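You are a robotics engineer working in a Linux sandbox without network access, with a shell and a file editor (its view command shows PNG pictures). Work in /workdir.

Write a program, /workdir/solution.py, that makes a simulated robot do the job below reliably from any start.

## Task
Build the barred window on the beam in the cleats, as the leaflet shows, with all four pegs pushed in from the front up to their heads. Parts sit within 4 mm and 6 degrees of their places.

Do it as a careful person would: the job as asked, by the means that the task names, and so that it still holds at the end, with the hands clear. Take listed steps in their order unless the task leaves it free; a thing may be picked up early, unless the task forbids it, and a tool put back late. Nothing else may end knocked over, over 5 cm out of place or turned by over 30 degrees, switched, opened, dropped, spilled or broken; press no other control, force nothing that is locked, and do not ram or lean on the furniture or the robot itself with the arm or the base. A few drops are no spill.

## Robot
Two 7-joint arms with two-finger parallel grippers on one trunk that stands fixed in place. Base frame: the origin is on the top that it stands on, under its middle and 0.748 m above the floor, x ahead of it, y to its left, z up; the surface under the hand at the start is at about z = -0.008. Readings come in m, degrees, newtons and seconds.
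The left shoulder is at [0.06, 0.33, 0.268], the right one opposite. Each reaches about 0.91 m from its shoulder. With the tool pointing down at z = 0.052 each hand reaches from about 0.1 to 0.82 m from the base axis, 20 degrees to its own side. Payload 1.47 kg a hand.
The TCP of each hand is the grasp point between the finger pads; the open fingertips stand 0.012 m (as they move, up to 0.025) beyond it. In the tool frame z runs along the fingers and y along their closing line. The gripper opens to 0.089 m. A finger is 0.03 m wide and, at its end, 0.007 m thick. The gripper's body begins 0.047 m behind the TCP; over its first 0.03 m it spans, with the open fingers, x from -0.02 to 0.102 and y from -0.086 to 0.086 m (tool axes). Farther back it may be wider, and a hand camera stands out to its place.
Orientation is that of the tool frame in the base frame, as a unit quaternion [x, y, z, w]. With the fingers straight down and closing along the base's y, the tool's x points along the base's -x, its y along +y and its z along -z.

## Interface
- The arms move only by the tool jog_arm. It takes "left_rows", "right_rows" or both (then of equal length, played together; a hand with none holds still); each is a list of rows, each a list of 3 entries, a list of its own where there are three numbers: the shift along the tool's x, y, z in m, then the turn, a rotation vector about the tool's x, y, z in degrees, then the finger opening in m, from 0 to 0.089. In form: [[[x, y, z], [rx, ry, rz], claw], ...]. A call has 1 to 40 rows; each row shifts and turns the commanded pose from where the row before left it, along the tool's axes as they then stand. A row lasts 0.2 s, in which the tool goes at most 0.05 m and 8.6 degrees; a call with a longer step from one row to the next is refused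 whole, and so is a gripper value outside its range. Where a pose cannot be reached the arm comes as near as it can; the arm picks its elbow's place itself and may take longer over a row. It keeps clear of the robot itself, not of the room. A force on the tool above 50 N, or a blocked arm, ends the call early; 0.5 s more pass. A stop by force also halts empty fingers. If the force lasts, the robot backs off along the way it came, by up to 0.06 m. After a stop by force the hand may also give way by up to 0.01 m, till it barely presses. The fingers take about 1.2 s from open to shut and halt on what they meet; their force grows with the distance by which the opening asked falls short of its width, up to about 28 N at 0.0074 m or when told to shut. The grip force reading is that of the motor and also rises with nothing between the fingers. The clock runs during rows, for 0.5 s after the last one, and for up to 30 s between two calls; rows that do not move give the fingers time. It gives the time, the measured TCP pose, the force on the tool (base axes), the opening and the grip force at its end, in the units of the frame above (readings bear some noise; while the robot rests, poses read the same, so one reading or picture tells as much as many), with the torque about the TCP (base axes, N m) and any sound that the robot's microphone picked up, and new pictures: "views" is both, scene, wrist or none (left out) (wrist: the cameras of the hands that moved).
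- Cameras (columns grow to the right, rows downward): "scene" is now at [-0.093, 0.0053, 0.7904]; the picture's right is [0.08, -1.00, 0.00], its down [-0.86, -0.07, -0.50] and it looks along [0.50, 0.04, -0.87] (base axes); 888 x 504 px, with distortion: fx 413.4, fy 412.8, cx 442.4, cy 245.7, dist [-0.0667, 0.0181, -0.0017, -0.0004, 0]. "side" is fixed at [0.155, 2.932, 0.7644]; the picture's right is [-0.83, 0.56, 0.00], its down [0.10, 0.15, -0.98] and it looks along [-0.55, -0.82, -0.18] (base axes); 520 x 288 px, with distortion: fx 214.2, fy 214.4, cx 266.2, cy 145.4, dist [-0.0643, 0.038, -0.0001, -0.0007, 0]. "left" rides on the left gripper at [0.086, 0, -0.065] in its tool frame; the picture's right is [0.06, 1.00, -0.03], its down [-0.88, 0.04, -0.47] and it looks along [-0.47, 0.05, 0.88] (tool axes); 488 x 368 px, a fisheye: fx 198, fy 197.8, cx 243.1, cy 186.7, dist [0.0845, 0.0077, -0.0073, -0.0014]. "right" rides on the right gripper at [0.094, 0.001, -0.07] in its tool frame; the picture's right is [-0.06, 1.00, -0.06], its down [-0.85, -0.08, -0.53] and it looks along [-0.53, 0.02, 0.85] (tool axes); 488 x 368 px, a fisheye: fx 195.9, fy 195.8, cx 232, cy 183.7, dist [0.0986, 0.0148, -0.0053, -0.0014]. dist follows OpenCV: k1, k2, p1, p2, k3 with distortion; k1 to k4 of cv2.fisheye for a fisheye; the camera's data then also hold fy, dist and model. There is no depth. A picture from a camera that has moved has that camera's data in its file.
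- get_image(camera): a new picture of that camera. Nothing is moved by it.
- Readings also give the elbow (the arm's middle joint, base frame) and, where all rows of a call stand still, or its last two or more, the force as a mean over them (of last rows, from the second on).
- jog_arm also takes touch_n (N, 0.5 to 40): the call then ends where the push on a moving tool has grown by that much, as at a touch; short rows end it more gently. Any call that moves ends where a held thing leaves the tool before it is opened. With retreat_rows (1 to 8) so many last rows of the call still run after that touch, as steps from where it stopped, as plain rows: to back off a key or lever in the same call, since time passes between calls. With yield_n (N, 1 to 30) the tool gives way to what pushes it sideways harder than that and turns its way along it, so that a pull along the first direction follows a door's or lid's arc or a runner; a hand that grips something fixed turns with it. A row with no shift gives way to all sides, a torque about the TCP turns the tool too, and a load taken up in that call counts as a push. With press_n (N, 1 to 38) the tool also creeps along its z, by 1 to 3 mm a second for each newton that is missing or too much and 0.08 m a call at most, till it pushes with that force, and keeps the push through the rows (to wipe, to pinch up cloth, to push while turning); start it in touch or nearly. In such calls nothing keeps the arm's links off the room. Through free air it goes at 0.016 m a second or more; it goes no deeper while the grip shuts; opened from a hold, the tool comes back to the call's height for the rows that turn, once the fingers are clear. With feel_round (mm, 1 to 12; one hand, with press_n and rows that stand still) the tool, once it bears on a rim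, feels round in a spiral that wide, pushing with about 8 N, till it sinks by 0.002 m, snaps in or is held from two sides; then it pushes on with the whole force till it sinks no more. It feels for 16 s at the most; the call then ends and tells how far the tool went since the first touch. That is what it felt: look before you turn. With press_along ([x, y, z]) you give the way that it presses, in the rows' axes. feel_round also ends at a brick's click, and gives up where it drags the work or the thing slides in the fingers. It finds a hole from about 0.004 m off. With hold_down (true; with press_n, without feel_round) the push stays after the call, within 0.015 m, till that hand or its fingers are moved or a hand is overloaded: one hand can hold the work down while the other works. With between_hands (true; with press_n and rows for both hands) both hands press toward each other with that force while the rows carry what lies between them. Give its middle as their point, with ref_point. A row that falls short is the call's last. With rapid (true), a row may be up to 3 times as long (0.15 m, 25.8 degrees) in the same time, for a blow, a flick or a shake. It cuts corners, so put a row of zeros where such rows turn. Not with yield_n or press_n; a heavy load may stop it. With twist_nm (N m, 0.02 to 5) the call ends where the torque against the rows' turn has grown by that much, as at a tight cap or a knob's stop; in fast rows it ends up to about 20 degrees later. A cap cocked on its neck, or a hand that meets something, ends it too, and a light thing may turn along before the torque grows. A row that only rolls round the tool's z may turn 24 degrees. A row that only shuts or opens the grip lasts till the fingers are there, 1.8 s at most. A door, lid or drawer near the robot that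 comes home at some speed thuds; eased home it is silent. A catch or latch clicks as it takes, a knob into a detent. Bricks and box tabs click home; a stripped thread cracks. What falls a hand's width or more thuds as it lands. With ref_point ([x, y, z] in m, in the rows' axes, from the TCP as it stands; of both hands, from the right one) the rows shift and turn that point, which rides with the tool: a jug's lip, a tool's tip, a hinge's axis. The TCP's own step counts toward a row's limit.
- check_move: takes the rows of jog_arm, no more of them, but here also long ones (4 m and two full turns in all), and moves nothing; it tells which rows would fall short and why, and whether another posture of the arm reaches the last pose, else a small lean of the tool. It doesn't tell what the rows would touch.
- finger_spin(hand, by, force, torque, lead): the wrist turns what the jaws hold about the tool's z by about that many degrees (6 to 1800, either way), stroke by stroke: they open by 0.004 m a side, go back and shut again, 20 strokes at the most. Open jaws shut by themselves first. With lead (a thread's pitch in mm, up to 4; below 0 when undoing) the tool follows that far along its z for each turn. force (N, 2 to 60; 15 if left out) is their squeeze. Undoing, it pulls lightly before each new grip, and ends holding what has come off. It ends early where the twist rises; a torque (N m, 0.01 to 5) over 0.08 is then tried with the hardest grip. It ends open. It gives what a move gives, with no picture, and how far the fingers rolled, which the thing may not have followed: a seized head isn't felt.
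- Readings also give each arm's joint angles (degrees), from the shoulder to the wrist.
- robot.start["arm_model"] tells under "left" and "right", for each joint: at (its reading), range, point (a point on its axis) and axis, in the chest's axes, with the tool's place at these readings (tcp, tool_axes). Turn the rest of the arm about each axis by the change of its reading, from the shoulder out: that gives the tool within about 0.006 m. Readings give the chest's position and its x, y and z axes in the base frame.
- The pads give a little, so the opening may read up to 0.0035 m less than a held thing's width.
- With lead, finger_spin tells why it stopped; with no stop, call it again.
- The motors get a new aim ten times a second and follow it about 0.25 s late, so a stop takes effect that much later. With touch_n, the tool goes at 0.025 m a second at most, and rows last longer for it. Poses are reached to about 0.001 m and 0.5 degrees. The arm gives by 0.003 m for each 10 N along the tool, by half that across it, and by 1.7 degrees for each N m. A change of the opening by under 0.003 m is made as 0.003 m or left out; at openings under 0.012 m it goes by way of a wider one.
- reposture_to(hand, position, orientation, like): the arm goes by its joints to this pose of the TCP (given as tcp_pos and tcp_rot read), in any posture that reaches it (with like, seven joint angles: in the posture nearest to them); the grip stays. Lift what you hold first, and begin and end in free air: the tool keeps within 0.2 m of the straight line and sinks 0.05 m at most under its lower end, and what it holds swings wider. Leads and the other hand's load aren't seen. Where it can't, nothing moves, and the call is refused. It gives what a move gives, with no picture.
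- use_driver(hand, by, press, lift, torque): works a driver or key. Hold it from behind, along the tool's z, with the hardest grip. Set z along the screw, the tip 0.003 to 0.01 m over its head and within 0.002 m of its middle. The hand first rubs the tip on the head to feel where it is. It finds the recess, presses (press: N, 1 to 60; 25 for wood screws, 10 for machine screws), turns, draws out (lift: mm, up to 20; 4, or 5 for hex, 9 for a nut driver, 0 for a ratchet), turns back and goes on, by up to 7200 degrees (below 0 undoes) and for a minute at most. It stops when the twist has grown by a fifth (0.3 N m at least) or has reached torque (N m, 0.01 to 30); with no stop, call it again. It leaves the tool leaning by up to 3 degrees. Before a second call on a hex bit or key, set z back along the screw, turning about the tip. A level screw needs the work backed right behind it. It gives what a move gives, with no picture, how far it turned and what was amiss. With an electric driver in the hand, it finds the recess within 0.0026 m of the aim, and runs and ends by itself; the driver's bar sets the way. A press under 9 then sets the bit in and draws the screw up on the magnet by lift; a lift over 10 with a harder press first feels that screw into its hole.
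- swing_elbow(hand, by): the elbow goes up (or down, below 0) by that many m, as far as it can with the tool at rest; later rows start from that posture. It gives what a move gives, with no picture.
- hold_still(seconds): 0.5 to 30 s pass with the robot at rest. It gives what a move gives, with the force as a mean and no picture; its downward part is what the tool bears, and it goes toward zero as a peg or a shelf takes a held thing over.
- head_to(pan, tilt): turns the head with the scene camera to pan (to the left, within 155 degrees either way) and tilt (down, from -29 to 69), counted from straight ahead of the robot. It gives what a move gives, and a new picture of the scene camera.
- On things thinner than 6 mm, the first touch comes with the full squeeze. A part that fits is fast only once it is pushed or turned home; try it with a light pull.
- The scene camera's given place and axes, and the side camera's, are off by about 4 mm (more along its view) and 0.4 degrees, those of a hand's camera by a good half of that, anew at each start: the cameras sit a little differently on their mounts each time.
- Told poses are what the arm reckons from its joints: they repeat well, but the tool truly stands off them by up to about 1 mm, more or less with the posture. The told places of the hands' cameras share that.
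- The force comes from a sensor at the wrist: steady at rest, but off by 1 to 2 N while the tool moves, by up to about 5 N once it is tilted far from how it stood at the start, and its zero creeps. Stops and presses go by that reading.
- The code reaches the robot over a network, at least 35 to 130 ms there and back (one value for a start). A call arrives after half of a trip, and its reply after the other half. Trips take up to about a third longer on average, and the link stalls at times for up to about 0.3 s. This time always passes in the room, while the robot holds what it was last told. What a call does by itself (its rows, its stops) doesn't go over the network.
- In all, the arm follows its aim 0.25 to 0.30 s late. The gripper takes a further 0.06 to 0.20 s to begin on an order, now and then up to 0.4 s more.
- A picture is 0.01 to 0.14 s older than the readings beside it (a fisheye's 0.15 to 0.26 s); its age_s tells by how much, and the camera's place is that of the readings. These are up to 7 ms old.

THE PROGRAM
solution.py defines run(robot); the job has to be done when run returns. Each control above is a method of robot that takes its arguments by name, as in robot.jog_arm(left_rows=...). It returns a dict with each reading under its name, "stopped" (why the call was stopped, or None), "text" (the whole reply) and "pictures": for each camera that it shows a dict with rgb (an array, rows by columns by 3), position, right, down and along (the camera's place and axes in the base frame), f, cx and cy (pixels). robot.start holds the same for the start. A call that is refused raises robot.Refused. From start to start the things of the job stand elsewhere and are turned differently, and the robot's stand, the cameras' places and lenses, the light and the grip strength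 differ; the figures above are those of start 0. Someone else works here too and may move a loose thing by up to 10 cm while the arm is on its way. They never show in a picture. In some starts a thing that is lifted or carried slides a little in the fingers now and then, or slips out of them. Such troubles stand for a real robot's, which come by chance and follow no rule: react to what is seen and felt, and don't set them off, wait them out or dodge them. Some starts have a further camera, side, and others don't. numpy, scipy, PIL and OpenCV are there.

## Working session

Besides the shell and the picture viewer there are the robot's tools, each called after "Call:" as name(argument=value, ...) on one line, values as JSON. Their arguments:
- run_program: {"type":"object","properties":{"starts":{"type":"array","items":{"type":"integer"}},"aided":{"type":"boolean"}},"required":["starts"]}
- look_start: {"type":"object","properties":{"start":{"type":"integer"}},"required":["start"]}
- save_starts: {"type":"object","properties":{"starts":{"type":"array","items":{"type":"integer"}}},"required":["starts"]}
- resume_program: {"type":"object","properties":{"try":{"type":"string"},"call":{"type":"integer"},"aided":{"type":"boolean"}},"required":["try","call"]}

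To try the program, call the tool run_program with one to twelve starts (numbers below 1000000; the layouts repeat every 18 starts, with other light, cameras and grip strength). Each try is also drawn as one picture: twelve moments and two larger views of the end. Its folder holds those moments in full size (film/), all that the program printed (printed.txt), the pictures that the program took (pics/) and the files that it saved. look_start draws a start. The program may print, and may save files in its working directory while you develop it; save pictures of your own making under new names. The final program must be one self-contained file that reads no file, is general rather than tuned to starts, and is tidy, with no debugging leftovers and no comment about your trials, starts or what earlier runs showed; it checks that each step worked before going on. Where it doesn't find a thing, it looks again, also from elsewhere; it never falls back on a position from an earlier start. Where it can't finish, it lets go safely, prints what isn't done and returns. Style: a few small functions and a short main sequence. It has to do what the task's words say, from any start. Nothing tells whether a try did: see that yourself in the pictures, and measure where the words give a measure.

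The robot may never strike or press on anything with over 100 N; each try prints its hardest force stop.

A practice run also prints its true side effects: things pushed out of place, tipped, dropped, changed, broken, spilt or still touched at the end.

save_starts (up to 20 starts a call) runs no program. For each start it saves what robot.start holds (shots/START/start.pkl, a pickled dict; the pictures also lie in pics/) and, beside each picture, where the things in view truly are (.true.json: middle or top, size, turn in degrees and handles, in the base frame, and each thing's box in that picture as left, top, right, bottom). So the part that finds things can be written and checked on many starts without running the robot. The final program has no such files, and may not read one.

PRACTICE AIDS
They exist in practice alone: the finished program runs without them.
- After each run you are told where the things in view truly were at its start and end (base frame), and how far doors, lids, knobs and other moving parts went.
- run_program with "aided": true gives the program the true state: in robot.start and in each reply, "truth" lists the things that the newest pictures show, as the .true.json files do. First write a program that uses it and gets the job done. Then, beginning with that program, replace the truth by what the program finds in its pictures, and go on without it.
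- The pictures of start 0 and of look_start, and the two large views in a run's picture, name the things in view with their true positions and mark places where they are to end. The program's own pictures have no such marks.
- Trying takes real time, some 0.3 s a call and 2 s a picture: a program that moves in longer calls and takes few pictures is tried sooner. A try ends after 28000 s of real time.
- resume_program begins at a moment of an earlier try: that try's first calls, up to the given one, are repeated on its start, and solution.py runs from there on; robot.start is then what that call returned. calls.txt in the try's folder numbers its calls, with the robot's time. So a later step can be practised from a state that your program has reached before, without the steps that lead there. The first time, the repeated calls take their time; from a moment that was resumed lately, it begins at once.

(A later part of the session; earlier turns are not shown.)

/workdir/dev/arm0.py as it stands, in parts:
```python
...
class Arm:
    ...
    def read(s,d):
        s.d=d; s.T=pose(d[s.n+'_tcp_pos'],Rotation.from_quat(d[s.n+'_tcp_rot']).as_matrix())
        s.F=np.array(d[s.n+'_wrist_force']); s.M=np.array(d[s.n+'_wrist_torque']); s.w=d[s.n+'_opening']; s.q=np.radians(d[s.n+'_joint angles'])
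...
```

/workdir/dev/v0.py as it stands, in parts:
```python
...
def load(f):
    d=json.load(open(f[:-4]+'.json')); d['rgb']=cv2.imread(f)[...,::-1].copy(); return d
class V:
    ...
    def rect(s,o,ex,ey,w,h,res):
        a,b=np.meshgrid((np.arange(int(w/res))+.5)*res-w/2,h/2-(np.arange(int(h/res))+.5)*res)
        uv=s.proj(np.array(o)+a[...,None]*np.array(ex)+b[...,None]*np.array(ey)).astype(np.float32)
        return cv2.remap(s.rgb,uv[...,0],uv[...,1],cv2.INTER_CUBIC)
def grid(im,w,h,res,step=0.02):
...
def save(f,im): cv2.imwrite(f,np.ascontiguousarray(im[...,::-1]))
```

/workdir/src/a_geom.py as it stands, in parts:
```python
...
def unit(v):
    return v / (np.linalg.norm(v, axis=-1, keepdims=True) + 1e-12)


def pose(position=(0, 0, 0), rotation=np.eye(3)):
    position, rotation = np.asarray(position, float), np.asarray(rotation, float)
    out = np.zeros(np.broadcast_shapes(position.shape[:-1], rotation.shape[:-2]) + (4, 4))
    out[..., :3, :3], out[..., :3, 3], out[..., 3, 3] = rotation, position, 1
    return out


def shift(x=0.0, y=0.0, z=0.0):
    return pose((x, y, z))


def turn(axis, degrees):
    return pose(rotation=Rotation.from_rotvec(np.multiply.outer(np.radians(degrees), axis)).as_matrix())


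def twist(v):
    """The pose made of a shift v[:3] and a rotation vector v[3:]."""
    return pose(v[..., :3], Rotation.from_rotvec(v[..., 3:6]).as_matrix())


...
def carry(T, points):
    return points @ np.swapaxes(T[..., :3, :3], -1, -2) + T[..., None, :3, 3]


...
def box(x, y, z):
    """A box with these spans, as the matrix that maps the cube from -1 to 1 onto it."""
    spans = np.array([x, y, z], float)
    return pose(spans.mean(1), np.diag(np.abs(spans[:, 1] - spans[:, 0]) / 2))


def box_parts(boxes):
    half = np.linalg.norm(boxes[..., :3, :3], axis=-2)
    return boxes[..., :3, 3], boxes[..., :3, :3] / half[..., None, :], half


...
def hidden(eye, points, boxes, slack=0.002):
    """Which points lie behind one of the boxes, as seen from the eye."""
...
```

View /workdir/tmp/a.png

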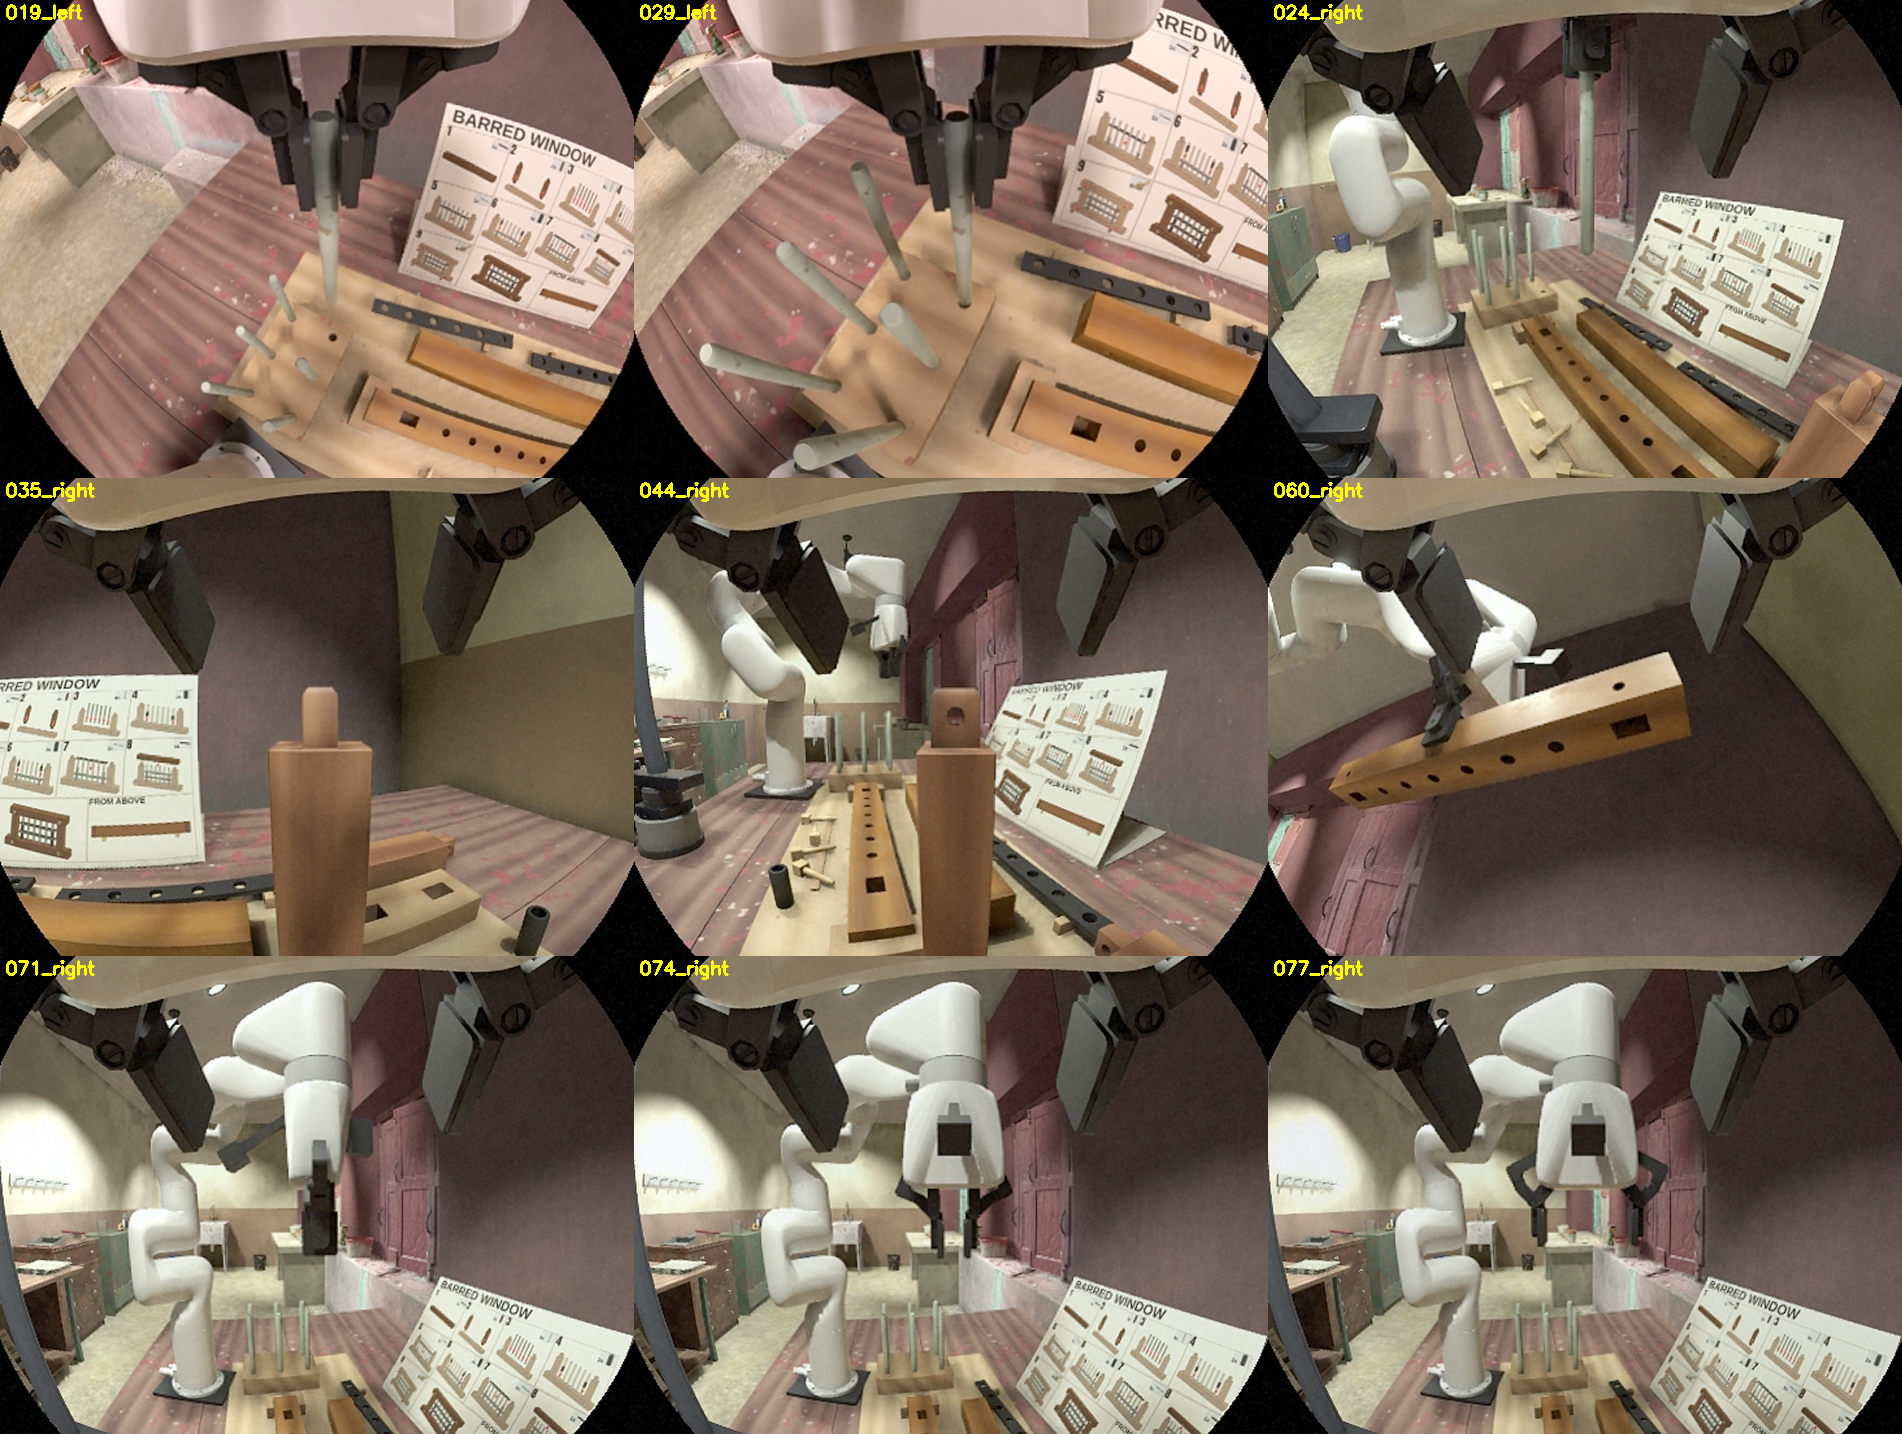

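```bash
cd /workdir; cat > tmp/t.py <<'E'
import sys; sys.path.insert(0,'dev')
from v0 import *
P='runs/006_start12/pics/'
def r(n,o,ex,ey,w,h,res,step):
    v=V(load(P+n+'.png')); v.rgb=(255*(v.rgb/255.)**0.7).astype(np.uint8)
    return grid(v.rect(o,ex,ey,w,h,res),w,h,res,step)
Z=[0,0,1]
def d(a): return np.array([np.cos(np.radians(a)),np.sin(np.radians(a)),0])
a=[r('071_right',[0.35,0.05,0.52],[-1,0,0],Z,0.28,0.36,0.0005,0.02),r('074_right',[0.35,0.05,0.52],[1,0,0],Z,0.28,0.36,0.0005,0.02),r('077_right',[0.35,0.05,0.52],[1,0,0],Z,0.28,0.36,0.0005,0.02)]
b=[r('035_right',np.array([0.423,-0.196,0.18])-0.012*d(-6),d(-96),Z,0.07,0.07,0.000125,0.005),r('044_right',np.array([0.423,-0.196,0.18])-0.008*d(84),d(-6),Z,0.07,0.07,0.000125,0.005),r('024_right',[0.30,0,0.26],d(-20),Z,0.07,0.07,0.000125,0.005)]
save('tmp/a.png',np.vstack([np.hstack(a),np.hstack(b)]))
E
python3 tmp/t.py
```

```text
(no output)
```

View /workdir/tmp/a.png

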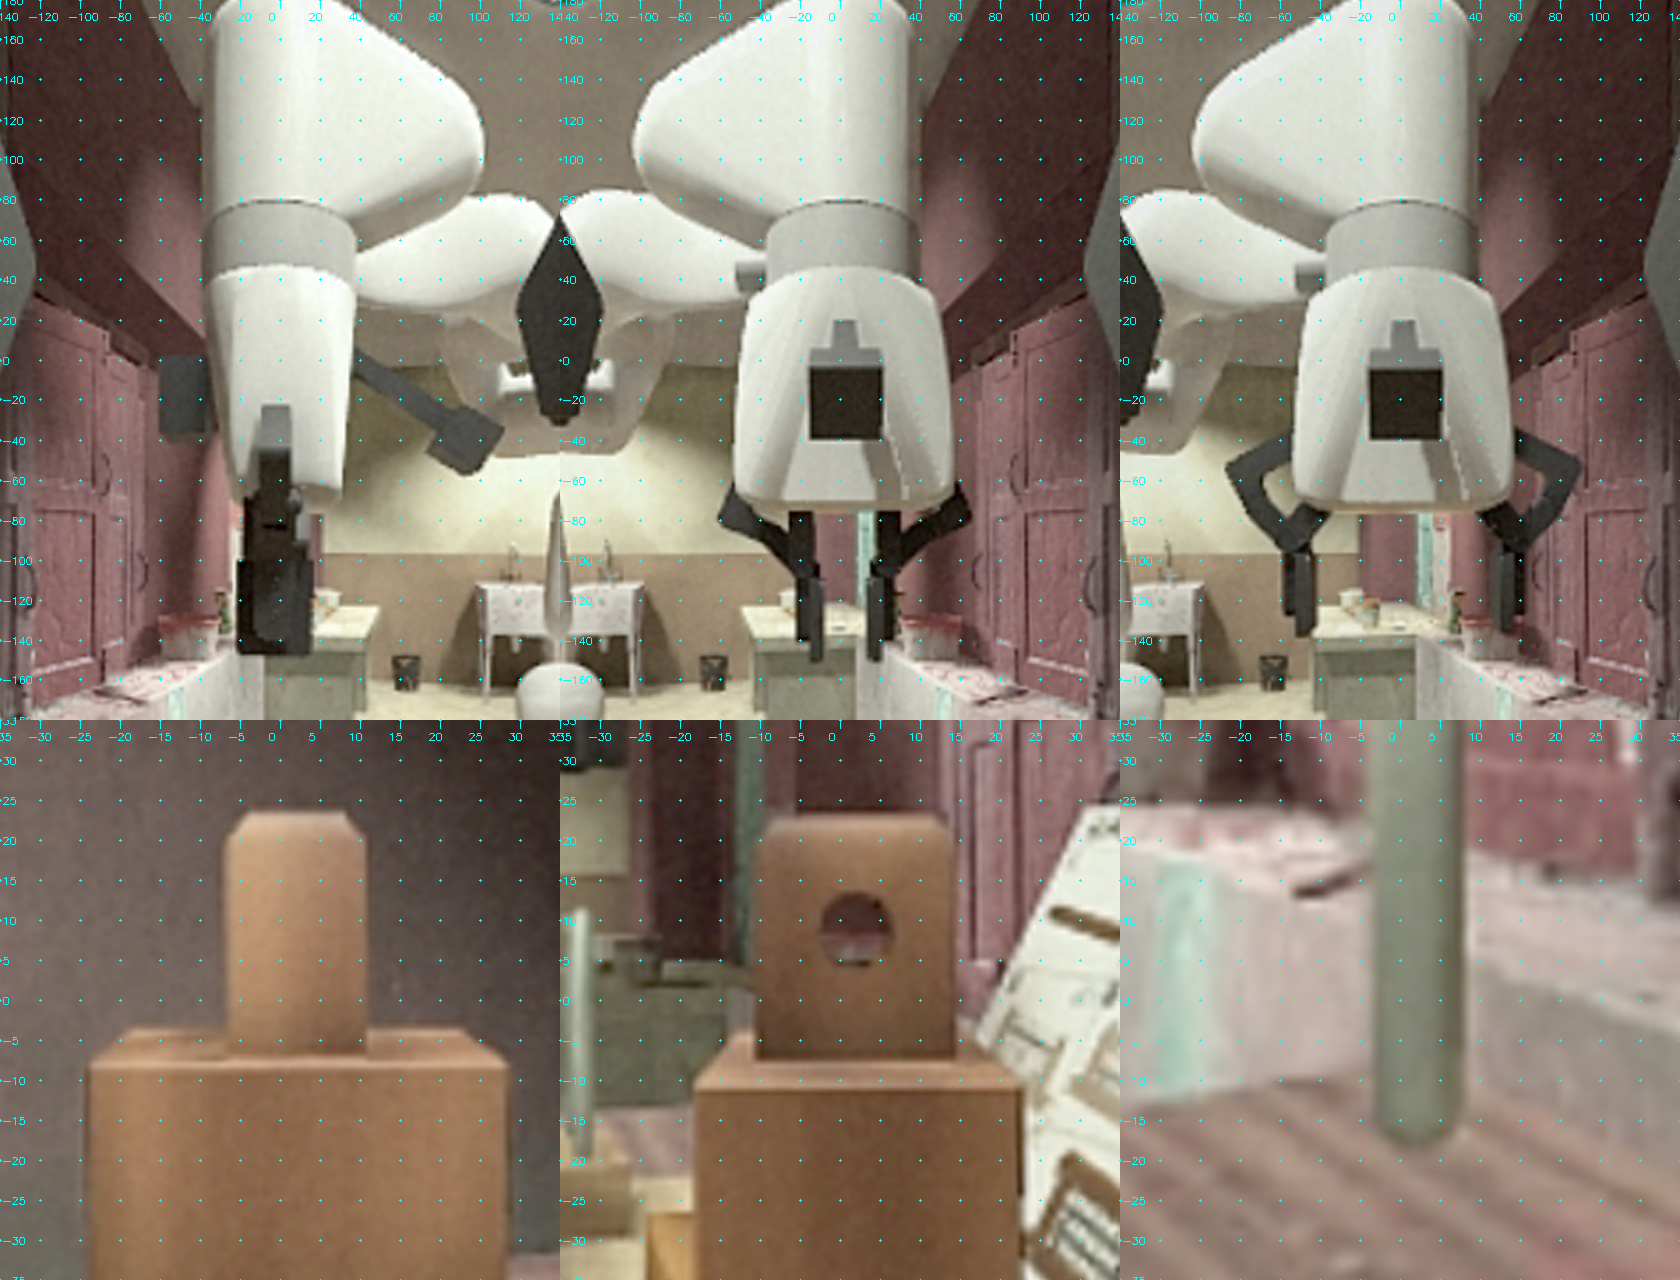

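```bash
cd /workdir; cat > src/c_shapes.py <<'E'


# ---------------------------------------------------------------- edge models
# An edge sample is a row of: point, tangent, the normals of its two faces, and a radius. With a radius,
# the point lies on the axis of a round thing and stands for that thing's outline.

def samples(points, tangents, face_a, face_b, radius=0.0):
    columns = np.broadcast_arrays(points, tangents, face_a, face_b)
    return np.column_stack([*columns, np.broadcast_to(radius, len(points))])


def line(a, b, face_a, face_b, radius=0.0):
    a, b = np.array(a, float), np.array(b, float)
    count = int(np.sqrt(np.linalg.norm(b - a)) * 30) + 1
    return samples(a + (np.arange(count)[:, None] + 0.5) / count * (b - a), unit(b - a), face_a, face_b, radius)


def block_edges(solid):
    centre, _, half = box_parts(solid)
    rows = []
    for (u, v, w), i, j in product([(X, Y, Z), (Y, Z, X), (Z, X, Y)], (-1, 1), (-1, 1)):
        middle = centre + half * (i * v + j * w)
        rows.append(line(middle - half * u, middle + half * u, i * v, j * w))
    return np.vstack(rows)


def rod_edges(a, b, radius):
    return np.vstack([line(a, b, 0 * X, 0 * X, side * radius) for side in (-1, 1)])


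def ring_edges(centre, normal, radius, hole=True, count=10):
    angles = (np.arange(count)[:, None] + 0.5) * 2 * np.pi / count
    radial = np.cos(angles) * X + np.sin(angles) * np.cross(normal, X)
    return samples(centre + radius * radial, np.cross(normal, radial), normal, normal if hole else radial)


def mortise_edges(centre, normal, half=(0.0125, 0.0085)):
    corners = [np.add(centre, (i * half[0], j * half[1], 0)) for i, j in ((1, 1), (-1, 1), (-1, -1), (1, -1))]
    return np.vstack([line(a, b, normal, normal) for a, b in zip(corners, corners[1:] + corners[:1])])
E
cat > dev/meas.py <<'E'
exec(''.join(open('/workdir/src/'+f).read() for f in ('a_geom.py','c_shapes.py')))
import json,glob
np.set_printoptions(precision=4,suppress=True,linewidth=160)
class V:
    def __init__(s,f):
        s.f=f; d=json.load(open(f[:-4]+'.json')); s.d=d; s.rgb=cv2.imread(f)[...,::-1].copy(); s.hand='left' if 'left' in f else 'right'
        s.told=pose(d['position'],Rotation.from_matrix(np.column_stack([d['right'],d['down'],d['along']])).as_matrix())
        s.img=cv2.GaussianBlur(s.rgb.astype(np.float32),(0,0),0.7)
    def proj(s,E,P):
        q=(P-E[:3,3])@E[:3,:3]; r=np.hypot(q[...,0],q[...,1])+1e-12; th=np.arctan2(r,q[...,2]); t2=th*th; k=s.d['dist']
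        g=th*(1+t2*(k[0]+t2*(k[1]+t2*(k[2]+t2*k[3]))))/r
        return np.stack([s.d['f']*g*q[...,0]+s.d['cx'],s.d['fy']*g*q[...,1]+s.d['cy']],-1),th
def world(T,e):
    e=e.copy(); e[:,:3]=carry(T,e[:,:3])
    for i in (3,6,9): e[:,i:i+3]=e[:,i:i+3]@T[:3,:3].T
    return e
def pts(e,E):
    return e[:,:3]+e[:,12:13]*unit(np.cross(e[:,3:6],E[:3,3]-e[:,:3]))
def match(v,E,e,boxes,reach,dark_ok=False):
    P=pts(e,E); to=unit(E[:3,3]-P); uv,th=v.proj(E,P)
    ok=(np.maximum((e[:,6:9]*to).sum(1),(e[:,9:12]*to).sum(1))>0.15)|(e[:,12]!=0)
    ok&=(th<1.12)&(uv[:,0]>6)&(uv[:,0]<481)&(uv[:,1]>6)&(uv[:,1]<300)&~hidden(E[:3,3],P,boxes)
    al=unit(v.proj(E,P+1e-4*e[:,3:6])[0]-uv); n=al[:,::-1]*[1,-1]
    off=np.arange(-reach-1,reach+1.01,0.5)
    S=0
    for k in (-1,0,1):
        g=(uv[:,None]+off[:,None]*n[:,None]+k*al[:,None]).astype(np.float32); S=S+cv2.remap(v.img,g[...,0],g[...,1],cv2.INTER_CUBIC)/3
    st=np.linalg.norm(S[:,2:]-S[:,:-2],axis=2)/(S.mean((1,2))[:,None]+15); off=off[2:-2]
    m=st[:,1:-1]; pk=(m>=st[:,2:])&(m>=st[:,:-2]); sc=pk*np.minimum(m,0.3)*np.exp(-0.5*(off/reach)**2); i=sc.argmax(1); r=np.arange(len(e))
    a,b,c=st[r,i],st[r,i+1],st[r,i+2]; o=off[i]+0.25*(a-c)/np.minimum(a-2*b+c,-1e-6)
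    ok&=(sc.max(1)>0.05)
    return np.nonzero(ok)[0],(uv+o[:,None]*n)[ok],n[ok],np.minimum(b[ok]/0.2,1)
def solve(model,x0,sig,views,fix,fixsig=1,jit=(0.0003,0.001),reaches=(6,4,3,2,2,1.5,1.5)):
    names=list(x0); x=np.array([x0[k] for k in names],float); n=len(x)
    z0=np.concatenate([x,fix['left'],fix['right'],np.zeros(6*len(views))]); z=z0.copy()
    S=np.concatenate([[sig.get(k,0.003) for k in names],np.array([0.002]*3+[0.005]*3)[[0,1,2,3,4,5]*2]*fixsig,([jit[0]]*3+[jit[1]]*3)*len(views)])
    def eye(z,i):
        v=views[i]; o=n+(6 if v.hand=='right' else 0); return v.told@twist(z[o:o+6])@twist(z[n+12+6*i:n+18+6*i])
    for reach in reaches:
        e,b=model(dict(zip(names,z))); M=[match(v,eye(z,i),e,b,reach) for i,v in enumerate(views)]
        def res(z,e=None):
            if e is None: e,_=model(dict(zip(names,z)))
            return np.concatenate([((v.proj(eye(z,i),pts(e[m[0]],eye(z,i)))[0]-m[1])*m[2]).sum(1) for i,(v,m) in enumerate(zip(views,M))])
        r=res(z); J=np.array([(res(z+1e-7*d,e if k>=n else None)-r)/1e-7 for k,d in enumerate(np.eye(len(z)))]).T; w0=np.concatenate([m[3] for m in M]); dz=0*z
        for it in range(6):
            rr=r+J@dz; w=w0/(1+(rr/(reach/4))**2)/0.4**2
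            H=J.T@(J*w[:,None])+np.diag(S**-2.); dz=-np.linalg.solve(H,J.T@(w*r)+(z-z0)/S**2)
        z=z+dz
    sd=np.sqrt(np.diag(np.linalg.inv(H)))
    print('n',len(r),'median res',np.median(np.abs(rr)).round(3),' '.join('%s=%.2f(%.2f)'%(k,z[i]*1000,sd[i]*1000) for i,k in enumerate(names)))
    return dict(zip(names,z)),{'left':z[n:n+6],'right':z[n+6:n+12]},[eye(z,i) for i in range(len(views))],z[n+12:].reshape(-1,6),sd[n:n+12]
def draw(views,eyes,e,b,f,crop=None,sc=2):
    ims=[]
    for v,E in zip(views,eyes):
        idx=match(v,E,e,b,2)[0]; uv=v.proj(E,pts(e,E))[0][idx]
        im=cv2.resize((255*(v.rgb/255.)**0.7).astype(np.uint8),None,fx=sc,fy=sc,interpolation=cv2.INTER_CUBIC)
        for p in uv: cv2.circle(im,tuple(((p+.5)*sc-.5).round().astype(int).tolist()),1,(0,255,0),-1)
        if crop: im=cv2.getRectSubPix(im,(crop,crop),tuple((uv.mean(0)*sc).round().tolist()) if len(uv) else (0,0))
        ims.append(im[::-1,::-1,::-1])
    while len(ims)%3: ims.append(ims[0]*0)
    cv2.imwrite(f,np.vstack([np.hstack(ims[i:i+3]) for i in range(0,len(ims),3)]))
E
cat > tmp/t.py <<'E'
exec(open('dev/meas.py').read())
import pickle
F=['runs/003_start12/pics/%s.png'%n for n in '001_left 008_left 010_left 011_left 012_left 019_left 021_right'.split()]+sorted(glob.glob('runs/005_start12/pics/*_left.png'))[1:8]+['runs/006_start12/pics/%s.png'%n for n in '003_left 007_left 024_right 040_right 044_right 048_right'.split()]
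views=[V(f) for f in F]
def beam(p):
    T=shift(p['x'],p['y'],p['z'])@turn(Z,np.degrees(p['yaw'])); b=box((-p['L']/2,p['L']/2),(-p['W']/2,p['W']/2),(-p['H'],0))
    e=[block_edges(b)]+[ring_edges(X*(i-2.5)*p['pitch'],Z,p['r']) for i in range(6)]+[mortise_edges(X*i*p['m'],Z,(p['ma'],p['mb'])) for i in (-1,1)]+[ring_edges(np.array([i*p['m'],-p['W']/2,-p['pz']]),-Y,p['pr']) for i in (-1,1)]
    return world(T,np.vstack(e)),(T@b@np.diag([.98,.9,.9,1]))[None]
x0=dict(x=0.3241,y=0.0419,z=0.039,yaw=np.radians(12.3-90),L=0.437,W=0.049,H=0.039,pitch=0.0418,r=0.0062,m=0.1606,ma=0.0122,mb=0.0083,pz=0.0156,pr=0.0043)
p,fix,eyes,jit,sd=solve(beam,x0,dict(yaw=0.02),views,dict(left=np.zeros(6),right=np.zeros(6)),jit=(0.0004,0.001))
print({k:v*1000 for k,v in fix.items()},sd*1000); print((jit*1000).round(2))
pickle.dump((p,fix),open('tmp/fix12.pkl','wb'))
E
python3 tmp/t.py
```

```text
n 2606 median res 0.108 x=326.02(0.15) y=42.11(0.16) z=37.65(0.41) yaw=-1356.94(0.81) L=439.34(0.39) W=48.93(0.06) H=38.89(0.10) pitch=42.01(0.04) r=5.87(0.01) m=161.19(0.14) ma=12.44(0.04) mb=8.49(0.03) pz=15.35(0.11) pr=4.11(0.07)
{'left': array([-0.2996, -0.3297, -0.6673, -6.3058,  0.4635,  2.1783]), 'right': array([ 1.8783,  0.6001,  4.6094, -7.2957,  0.8259,  2.2006])} [0.1895 0.2947 0.4018 0.6837 0.5852 0.7118 0.3534 0.5248 0.4482 1.0978 0.9865 0.9386]
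[[ 0.19  1.27  0.63 -3.25 -0.81  2.11]
 [ 0.2   0.17  0.75 -0.23  0.91 -2.41]
 [ 0.08 -0.17 -0.75  0.07 -0.42 -1.83]
 [ 1.55 -0.56 -0.75  0.52  1.26  3.4 ]
 [-1.61 -0.54 -0.06  0.39  0.6  -3.06]
 [ 0.31 -0.14  0.15  0.07  0.63 -0.1 ]
 [-0.73  0.17 -0.21 -0.03 -0.55 -0.74]
 [ 0.43 -0.04 -0.46  0.07 -1.6   5.25]
 [-0.97  0.1   0.09  0.23  0.81 -2.65]
 [ 0.39  0.28  0.39 -0.17  0.38 -0.76]
 [-0.28 -0.07  0.43  0.25 -0.17 -1.18]
 [-0.59 -0.18 -0.32 -0.05 -0.52  0.01]
 [ 0.04  0.19 -0.16  0.01 -1.36  2.09]
 [ 0.09  0.13 -0.06  0.55 -0.66  1.89]
 [ 0.15 -0.54  0.31  0.38  0.12 -1.4 ]
 [ 0.01  0.08 -0.21  0.9   0.87 -1.28]
 [ 0.33 -0.1  -0.19  0.23  0.56  0.65]
 [ 0.33 -0.07  0.23 -0.03 -0.84  0.61]
 [-0.03  0.09  0.31 -0.48  0.6  -0.01]
 [ 0.17 -0.08  0.04  0.01  0.26 -0.42]]
```

```bash
cd /workdir; cat > tmp/t.py <<'E'
exec(open('dev/meas.py').read())
import pickle
pb,fix=pickle.load(open('tmp/fix12.pkl','rb'))
def vs(*a): return [V('runs/%s_start12/pics/%s.png'%(r,n)) for r,ns in a for n in ns.split()]
def shrink(bs): return np.array([b@np.diag([.93,.93,.93,1]) for b in bs])
def post(p):
    T=shift(p['x'],p['y'],p['z'])@turn(Z,np.degrees(p['yaw'])); b=box((-p['a'],p['a']),(-p['b'],p['b']),(-p['h'],p['h'])); t=[box((-p['ta'],p['ta']),(-p['tb'],p['tb']),(i*p['h'],i*(p['H']-0.003))) for i in (-1,1)]
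    e=[block_edges(b)]+[line((i*p['ta'],j*p['tb'],k*p['h']),(i*p['ta'],j*p['tb'],k*(p['H']-0.004)),i*X,j*Y) for i,j,k in product((-1,1),repeat=3)]+[ring_edges(np.array([0,j*p['tb'],k*p['pz']]),j*Y,p['pr']) for j,k in product((-1,1),repeat=2)]+[mortise_edges(Z*k*p['H'],k*Z,(p['ta']-p['c'],p['tb']-p['c'])) for k in (-1,1)]
    return world(T,np.vstack(e)),T@shrink([b]+t)
v=vs(('006','035_right 040_right 044_right 048_right'),('003','021_right'))
solve(post,dict(x=.423,y=-.196,z=.102,yaw=np.radians(-6),a=.0175,b=.0245,h=.073,H=.1025,ta=.012,tb=.008,pz=.0885,pr=.0043,c=0.002),dict(yaw=.03),v,fix,0.3)
def strap(p):
    T=shift(p['x'],p['y'],p['z'])@turn(Z,np.degrees(p['yaw'])); b=box((-p['L']/2,p['L']/2),(-p['W']/2,p['W']/2),(-p['H'],0))
    return world(T,np.vstack([block_edges(b)]+[ring_edges(X*(i-2.5)*p['pitch'],Z,p['r']) for i in range(6)])),T@shrink([b])
v=vs(('006','011_left 017_left 029_left 021_left'),('003','001_left'))
solve(strap,dict(x=.451,y=.22,z=.019,yaw=np.radians(108),L=.25,W=.024,H=.006,pitch=.042,r=.0065),dict(yaw=.03),v,fix,0.3)
def top(p):
    T=shift(p['x'],p['y'],p['z'])@turn(Z,np.degrees(p['yaw'])); b=box((-p['L']/2,p['L']/2),(-p['W']/2,p['W']/2),(0,p['H']))
    e=[block_edges(b)]+[ring_edges(X*(i-2.5)*0.04197,-Z,p['r']) for i in range(6)]+[mortise_edges(X*i*p['m'],-Z,(p['ma'],p['mb'])) for i in (-1,1)]+[ring_edges(np.array([i*p['m'],-p['W']/2,p['pz']]),-Y,p['pr']) for i in (-1,1)]
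    return world(T,np.vstack(e)),(T@b@np.diag([.98,.9,.9,1]))[None]
solve(top,dict(x=0.424,y=0.051,z=0.415,yaw=np.radians(-80),L=0.4,W=0.049,H=0.039,r=0.0062,m=0.161,ma=0.0122,mb=0.0083,pz=0.0156,pr=0.0043),dict(yaw=.03),vs(('006','060_right')),fix,0.3,jit=(.001,.01))
def peg(p):
    T=shift(p['x'],p['y'],p['z'])@turn(Z,np.degrees(p['yaw'])); b=box((-p['a'],p['a']),(-p['l'],0),(-p['a'],p['a']))
    e=[block_edges(b),rod_edges(Y*.003,Y*.03,p['r']),rod_edges(Y*.036,Y*.038,p['r1']),rod_edges(Y*.042,Y*.044,p['r2']),ring_edges(Y*p['L'],Y,0.0018,False)]
    return world(T,np.vstack(e)),T@shrink([b])
v=vs(('006','003_left 007_left'),('003','010_left 008_left 015_left'))
p,_,eyes,_,_=solve(peg,dict(x=.2065,y=.116,z=.0075,yaw=np.radians(-83),a=.0078,l=.0156,r=.0039,r1=.0035,r2=.0025,L=.047),dict(yaw=.03),v,fix,0.3)
import sys; sys.path.insert(0,'dev'); import v0
W=shift(pb['x'],pb['y'],0)@turn(Z,np.degrees(pb['yaw'])); s=0.976
def r(f,x,y,z,w,h,res,step=0.02):
    v=v0.V(v0.load(f)); v.fix(fix['left' if 'left' in f else 'right']); v.rgb=(255*(v.rgb/255.)**0.7).astype(np.uint8)
    return v0.grid(v.rect(carry(W,np.array([[x,y,z]])*s)[0],W[:3,0]*s,W[:3,1]*s,w,h,res),w,h,res,step)
a=r('runs/003_start12/pics/001_left.png',0,0,0,1.12,0.6,0.0007,0.04)
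b=np.hstack([r('runs/006_start12/pics/003_left.png',-.098,-.085,0.008,.1,.1,0.0002,.01),r('runs/003_start12/pics/019_left.png',-.33,0,0.036,.275,.25,0.0005),r('runs/003_start12/pics/022_right.png',.33,.1,0.026,.275,.25,0.0005)])
v0.save('tmp/a.png',np.vstack([a[:,:1600],b[:,:1600]]))
E
python3 tmp/t.py
```

```text
n 345 median res 0.17 x=422.68(0.27) y=-195.76(0.35) z=100.78(0.67) yaw=-104.41(2.72) a=17.56(0.09) b=24.30(0.12) h=73.38(0.42) H=103.34(0.54) ta=12.21(0.09) tb=8.43(0.06) pz=90.27(0.49) pr=4.22(0.09) c=2.64(0.09)
n 581 median res 0.185 x=450.90(0.59) y=220.56(0.58) z=18.65(0.68) yaw=1886.57(1.37) L=249.05(0.37) W=24.52(0.09) H=5.77(0.24) pitch=41.84(0.07) r=6.52(0.03)
n 197 median res 0.07 x=423.66(1.82) y=51.03(1.33) z=413.74(1.33) yaw=-1400.77(8.04) L=399.82(0.78) W=48.69(0.27) H=39.02(0.43) r=5.68(0.08) m=160.92(0.29) ma=12.33(0.14) mb=8.52(0.15) pz=15.48(0.28) pr=4.01(0.14)
n 247 median res 0.275 x=205.36(0.30) y=115.81(0.26) z=7.21(0.48) yaw=-1443.65(2.06) a=7.48(0.04) l=15.02(0.09) r=3.11(0.06) r1=3.20(0.09) r2=2.86(0.09) L=47.31(0.20)
```

View /workdir/tmp/a.png

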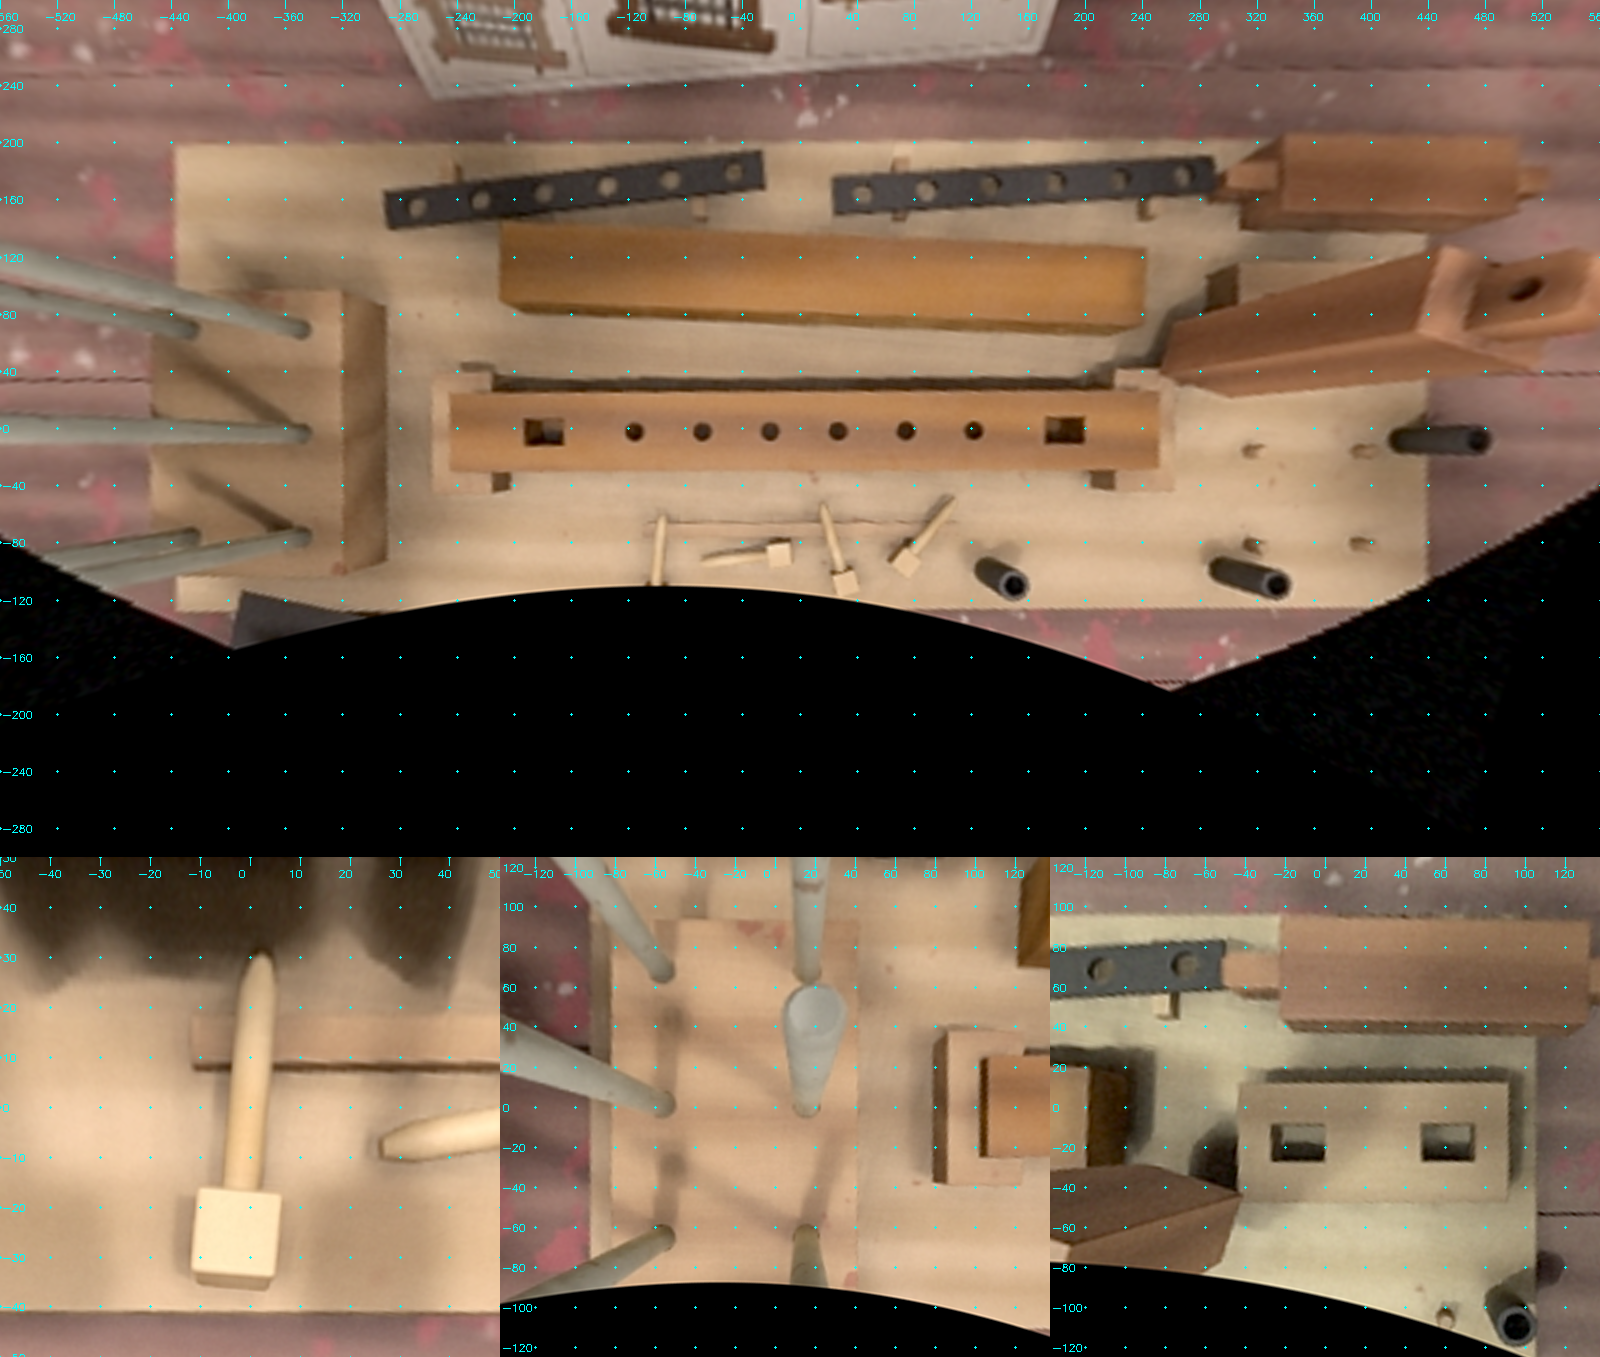

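```bash
cd /workdir; cat > dev/truth.py <<'E'
import json,numpy as np
from scipy.optimize import least_squares
def things(s):
    seen={}
    for ss in (s%18,s%18+18):
      for c in ('scene','left','right','side'):
        d=json.load(open(f'/workdir/shots/{ss}/pics/000_{c}.true.json'))
        for t in d['things']:
            if not any(k[0]==t['name'] and np.linalg.norm(np.subtract(k[1],t['centre']))<0.006 for k in seen): seen[(t['name'],tuple(t['centre']))]=t
    out={}
    for k in sorted(seen): out.setdefault(k[0].split()[-1],[]).append(seen[k])
    return out
def window(s):
    T=things(s); sc=T['beam'][0]['size'][0]/0.41; B=np.array([t['centre'][:2] for t in T['bar']])
    N=np.array([(x,y) for x in (-0.316,-0.386) for y in (-0.065,0,0.065)])*sc
    def f(p):
        c,s_=np.cos(p[2]),np.sin(p[2]); P=N@np.array([[c,s_],[-s_,c]])+p[:2]
        d=B[:,None]-P; return d[np.arange(len(B)),np.linalg.norm(d,axis=2).argmin(1)].ravel()
    a=np.radians(T['beam'][0]['yaw']-180); c0=B.mean(0)+0.351*sc*np.array([np.cos(a),np.sin(a)])
    p=least_squares(f,[*c0,a]).x; c,s_=np.cos(p[2]),np.sin(p[2])
    W=np.eye(4); W[:2,:2]=[[c,-s_],[s_,c]]; W[:2,3]=p[:2]; W[2,3]=np.mean([T['beam'][0]['foot_top_z'][0],T['beam'][0]['centre'][2]-0.02*sc,T['beam'][0]['foot_top_z'][1]-0.04*sc])
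    return W,sc,np.degrees(p[2])
if __name__=='__main__':
  for s in range(18):
    W,sc,a=window(s); T=things(s); print(s,'W',W[:3,3].round(3),'yaw %.0f'%(a+90),'s %.3f'%sc)
    for k in ('post','collar','strap','beam'):
        print('  ',k,end=' ')
        for t in T[k]:
            p=(np.linalg.inv(W)@[*t['centre'],1])[:3]/sc*1000; print('(%d %d %d%s%s)'%(*p.round(),'' if k=='collar' else ' y%d'%((t['yaw']-a+90)%180-90),' t%d'%t['tilt'] if t['tilt'] else ''),end='')
    print()
E
python3 dev/truth.py
```

```text
0 W [0.299 0.058 0.001] yaw 8 s 0.929
   post (462 58 14 y0 t89)(347 125 105 y66)   collar (141 -142 13)(219 -109 22)(383 -110 22)(412 -65 22)   strap (-154 165 17 y15)(154 162 17 y8)   beam (9 88 20 y1)
1 W [0.277 0.165 0.004] yaw 1 s 0.961
   post (469 65 9 y17 t90)(311 197 19 y-68 t90)   collar (203 -206 13)(422 -109 22)(222 -86 22)(366 -18 22)   strap (-155 167 18 y-3)(150 168 18 y0)   beam (-3 102 20 y-4)
2 W [ 0.36  -0.163  0.002] yaw 14 s 0.924
   post (486 -115 14 y-2 t86)(303 226 16 y-89 t85)   collar (201 -190 13)(245 -53 22)(417 -52 22)(392 10 22)   strap (-152 169 17 y-8)(150 164 17 y0)   beam (-11 95 20 y-1)
3 W [0.322 0.066 0.009] yaw 11 s 0.959
   post (385 98 52 y-1 t90)(568 74 9 y4 t90)   collar (132 -159 13)(146 -62 22)(351 -97 22)(416 -87 22)   strap (-159 169 17 y-1)(154 163 17 y0)   beam (-6 95 20 y-1)
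4 W [0.313 0.109 0.002] yaw -8 s 0.937
   post (259 97 104 y59)(382 151 18 y19 t90)   collar (375 -234 13)(379 -102 22)(128 -104 22)(223 -52 22)   strap (152 165 17 y6)(-161 165 17 y4)   beam (-13 92 20 y-1)
5 W [ 0.352 -0.161  0.005] yaw 14 s 0.954
   post (511 155 16 y20 t90)(274 222 16 y-89 t93)   collar (352 -282 13)(129 -151 0 t90)(411 -97 22)(332 -18 22)   strap (-162 167 17 y5)(148 170 17 y-8)   beam (-1 95 20 y0)
6 W [ 0.321  0.111 -0.001] yaw -33 s 0.973
   post (288 1 106 y56)(361 138 18 y18 t90)   collar (405 -102 22)(356 -80 22)(252 -103 22)(152 -113 22)   strap (152 169 17 y1)(-154 168 17 y15)   beam (-1 94 20 y0)
7 W [ 0.301 -0.157  0.007] yaw -6 s 0.968
   post (464 -128 13 y-32 t90)(460 142 16 y0 t93)   collar (411 -90 22)(215 -66 22)(411 -39 22)(176 -58 22)   strap (156 162 17 y0)(-155 162 17 y10)   beam (4 99 20 y2)
8 W [0.333 0.21  0.008] yaw -1 s 0.985
   post (429 32 105 y-70)(371 50 55 y10 t113)   collar (120 -269 13)(416 -115 22)(217 -102 22)(345 -82 22)   strap (153 168 17 y6)(-153 168 17 y9)   beam (-8 99 20 y0)
9 W [ 0.348 -0.24   0.007] yaw 13 s 0.995
   post (339 134 105 y39)(430 122 105 y-20)   collar (179 -89 22)(378 -113 22)(130 -53 22)(396 -54 22)   strap (-159 164 17 y18)(152 168 17 y4)   beam (3 96 20 y2)
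10 W [ 0.319 -0.049  0.002] yaw -10 s 0.988
   post (244 59 105 y72)(469 132 14 y0 t92)   collar (163 -162 13)(430 -98 22)(403 -73 22)(173 -58 22)   strap (157 167 17 y-16)(-152 163 17 y7)   beam (-2 90 20 y0)
11 W [ 0.356 -0.26   0.008] yaw 12 s 0.993
   post (314 82 105 y3)(568 90 16 y-71 t90)   collar (181 -199 13)(191 -56 22)(412 -77 22)(407 -41 22)   strap (-153 166 17 y3)(157 171 17 y-7)   beam (-10 95 20 y-2)
12 W [ 0.325  0.04  -0.   ] yaw 12 s 0.976
   post (258 48 105 y71)(380 166 18 y6 t90)   collar (379 -254 12)(130 -96 22)(295 -95 22)(420 -5 22)   strap (-153 164 17 y5)(147 168 17 y2)   beam (10 101 20 y-2)
13 W [0.339 0.057 0.   ] yaw -6 s 0.946
   post (253 67 106 y-64)(375 124 106 y42)   collar (211 -219 14)(185 -114 22)(420 -74 22)(355 -19 22)   strap (151 166 17 y-2)(-151 164 17 y1)   beam (-12 81 20 y2)
14 W [ 0.291  0.1   -0.   ] yaw 7 s 0.929
   post (269 7 55 y-15 t71)(394 95 53 y27 t90)   collar (177 -147 13)(472 -118 13)(273 -58 22)(425 2 22)   strap (-161 163 17 y-2)(159 165 17 y-13)   beam (9 99 20 y-1)
15 W [0.346 0.045 0.   ] yaw -10 s 0.944
   post (561 39 9 y-9 t90)(236 106 105 y0)   collar (192 -186 14)(459 -93 14)(256 -78 22)(477 -23 1 t90)   strap (159 168 17 y-1)(-153 160 17 y5)   beam (-7 86 20 y4)
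16 W [ 0.334 -0.32   0.006] yaw 13 s 0.976
   post (377 32 105 y21)(356 162 105 y-37)   collar (68 -268 13)(423 -199 13)(260 -86 22)(396 -63 22)   strap (-156 162 17 y0)(159 165 17 y-18)   beam (-2 98 20 y-2)
17 W [0.323 0.242 0.007] yaw -4 s 0.934
   post (577 -8 16 y75 t90)(437 130 18 y-4 t90)   collar (38 -281 13)(201 -201 13)(411 -156 13)(400 -30 22)   strap (150 164 17 y-3)(-156 170 17 y20)   beam (-5 83 20 y4)
```

```bash
cd /workdir; cat > tmp/t.py <<'E'
import sys; sys.path.insert(0,'dev')
from v0 import *
P='runs/006_start12/pics/'
def r(f,o,ex,ey,w,h,res,step):
    v=V(load(f)); v.rgb=(255*(v.rgb/255.)**0.7).astype(np.uint8)
    if v.d['model']=='radial':
        v.proj=lambda P:cv2.projectPoints(((P-v.p)@v.R).reshape(-1,3),np.zeros(3),np.zeros(3),np.array([[v.d['f'],0,v.d['cx']],[0,v.d['fy'],v.d['cy']],[0,0,1]]),np.array(v.d['dist'],float))[0].reshape(P.shape[:-1]+(2,))
    return grid(v.rect(o,ex,ey,w,h,res),w,h,res,step)
Z=[0,0,1]
a=[r(P+'044_right.png',[0,0,0.2],[1,0,0],Z,0.4,0.5,0.001,0.04),r(P+'024_right.png',[0,0,0.2],[1,0,0],Z,0.4,0.5,0.001,0.04),r(P+'024_right.png',[0.06,0.33,0.2],[1,0,0],Z,0.4,0.5,0.001,0.04)]
b=r('shots/12/pics/000_scene.png',[0.05,0,0],[0,-1,0],[1,0,0],1.2,0.4,0.001,0.05)
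save('tmp/a.png',np.vstack([np.hstack(a),b]))
E
python3 tmp/t.py; ls -la --time-style=full-iso runs/006_start12/ | cut -c30-
```

```text
096 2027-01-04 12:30:01.001004501 +0000 .
096 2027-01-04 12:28:10.412999214 +0000 ..
173 1970-01-01 00:00:00.000000000 +0000 calls.txt
096 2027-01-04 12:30:00.969004500 +0000 film
749 1970-01-01 00:00:00.000000000 +0000 film.png
096 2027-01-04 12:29:48.738335308 +0000 pics
150 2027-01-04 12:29:50.837004015 +0000 printed.txt
517 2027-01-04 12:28:10.420988584 +0000 solution.py
```

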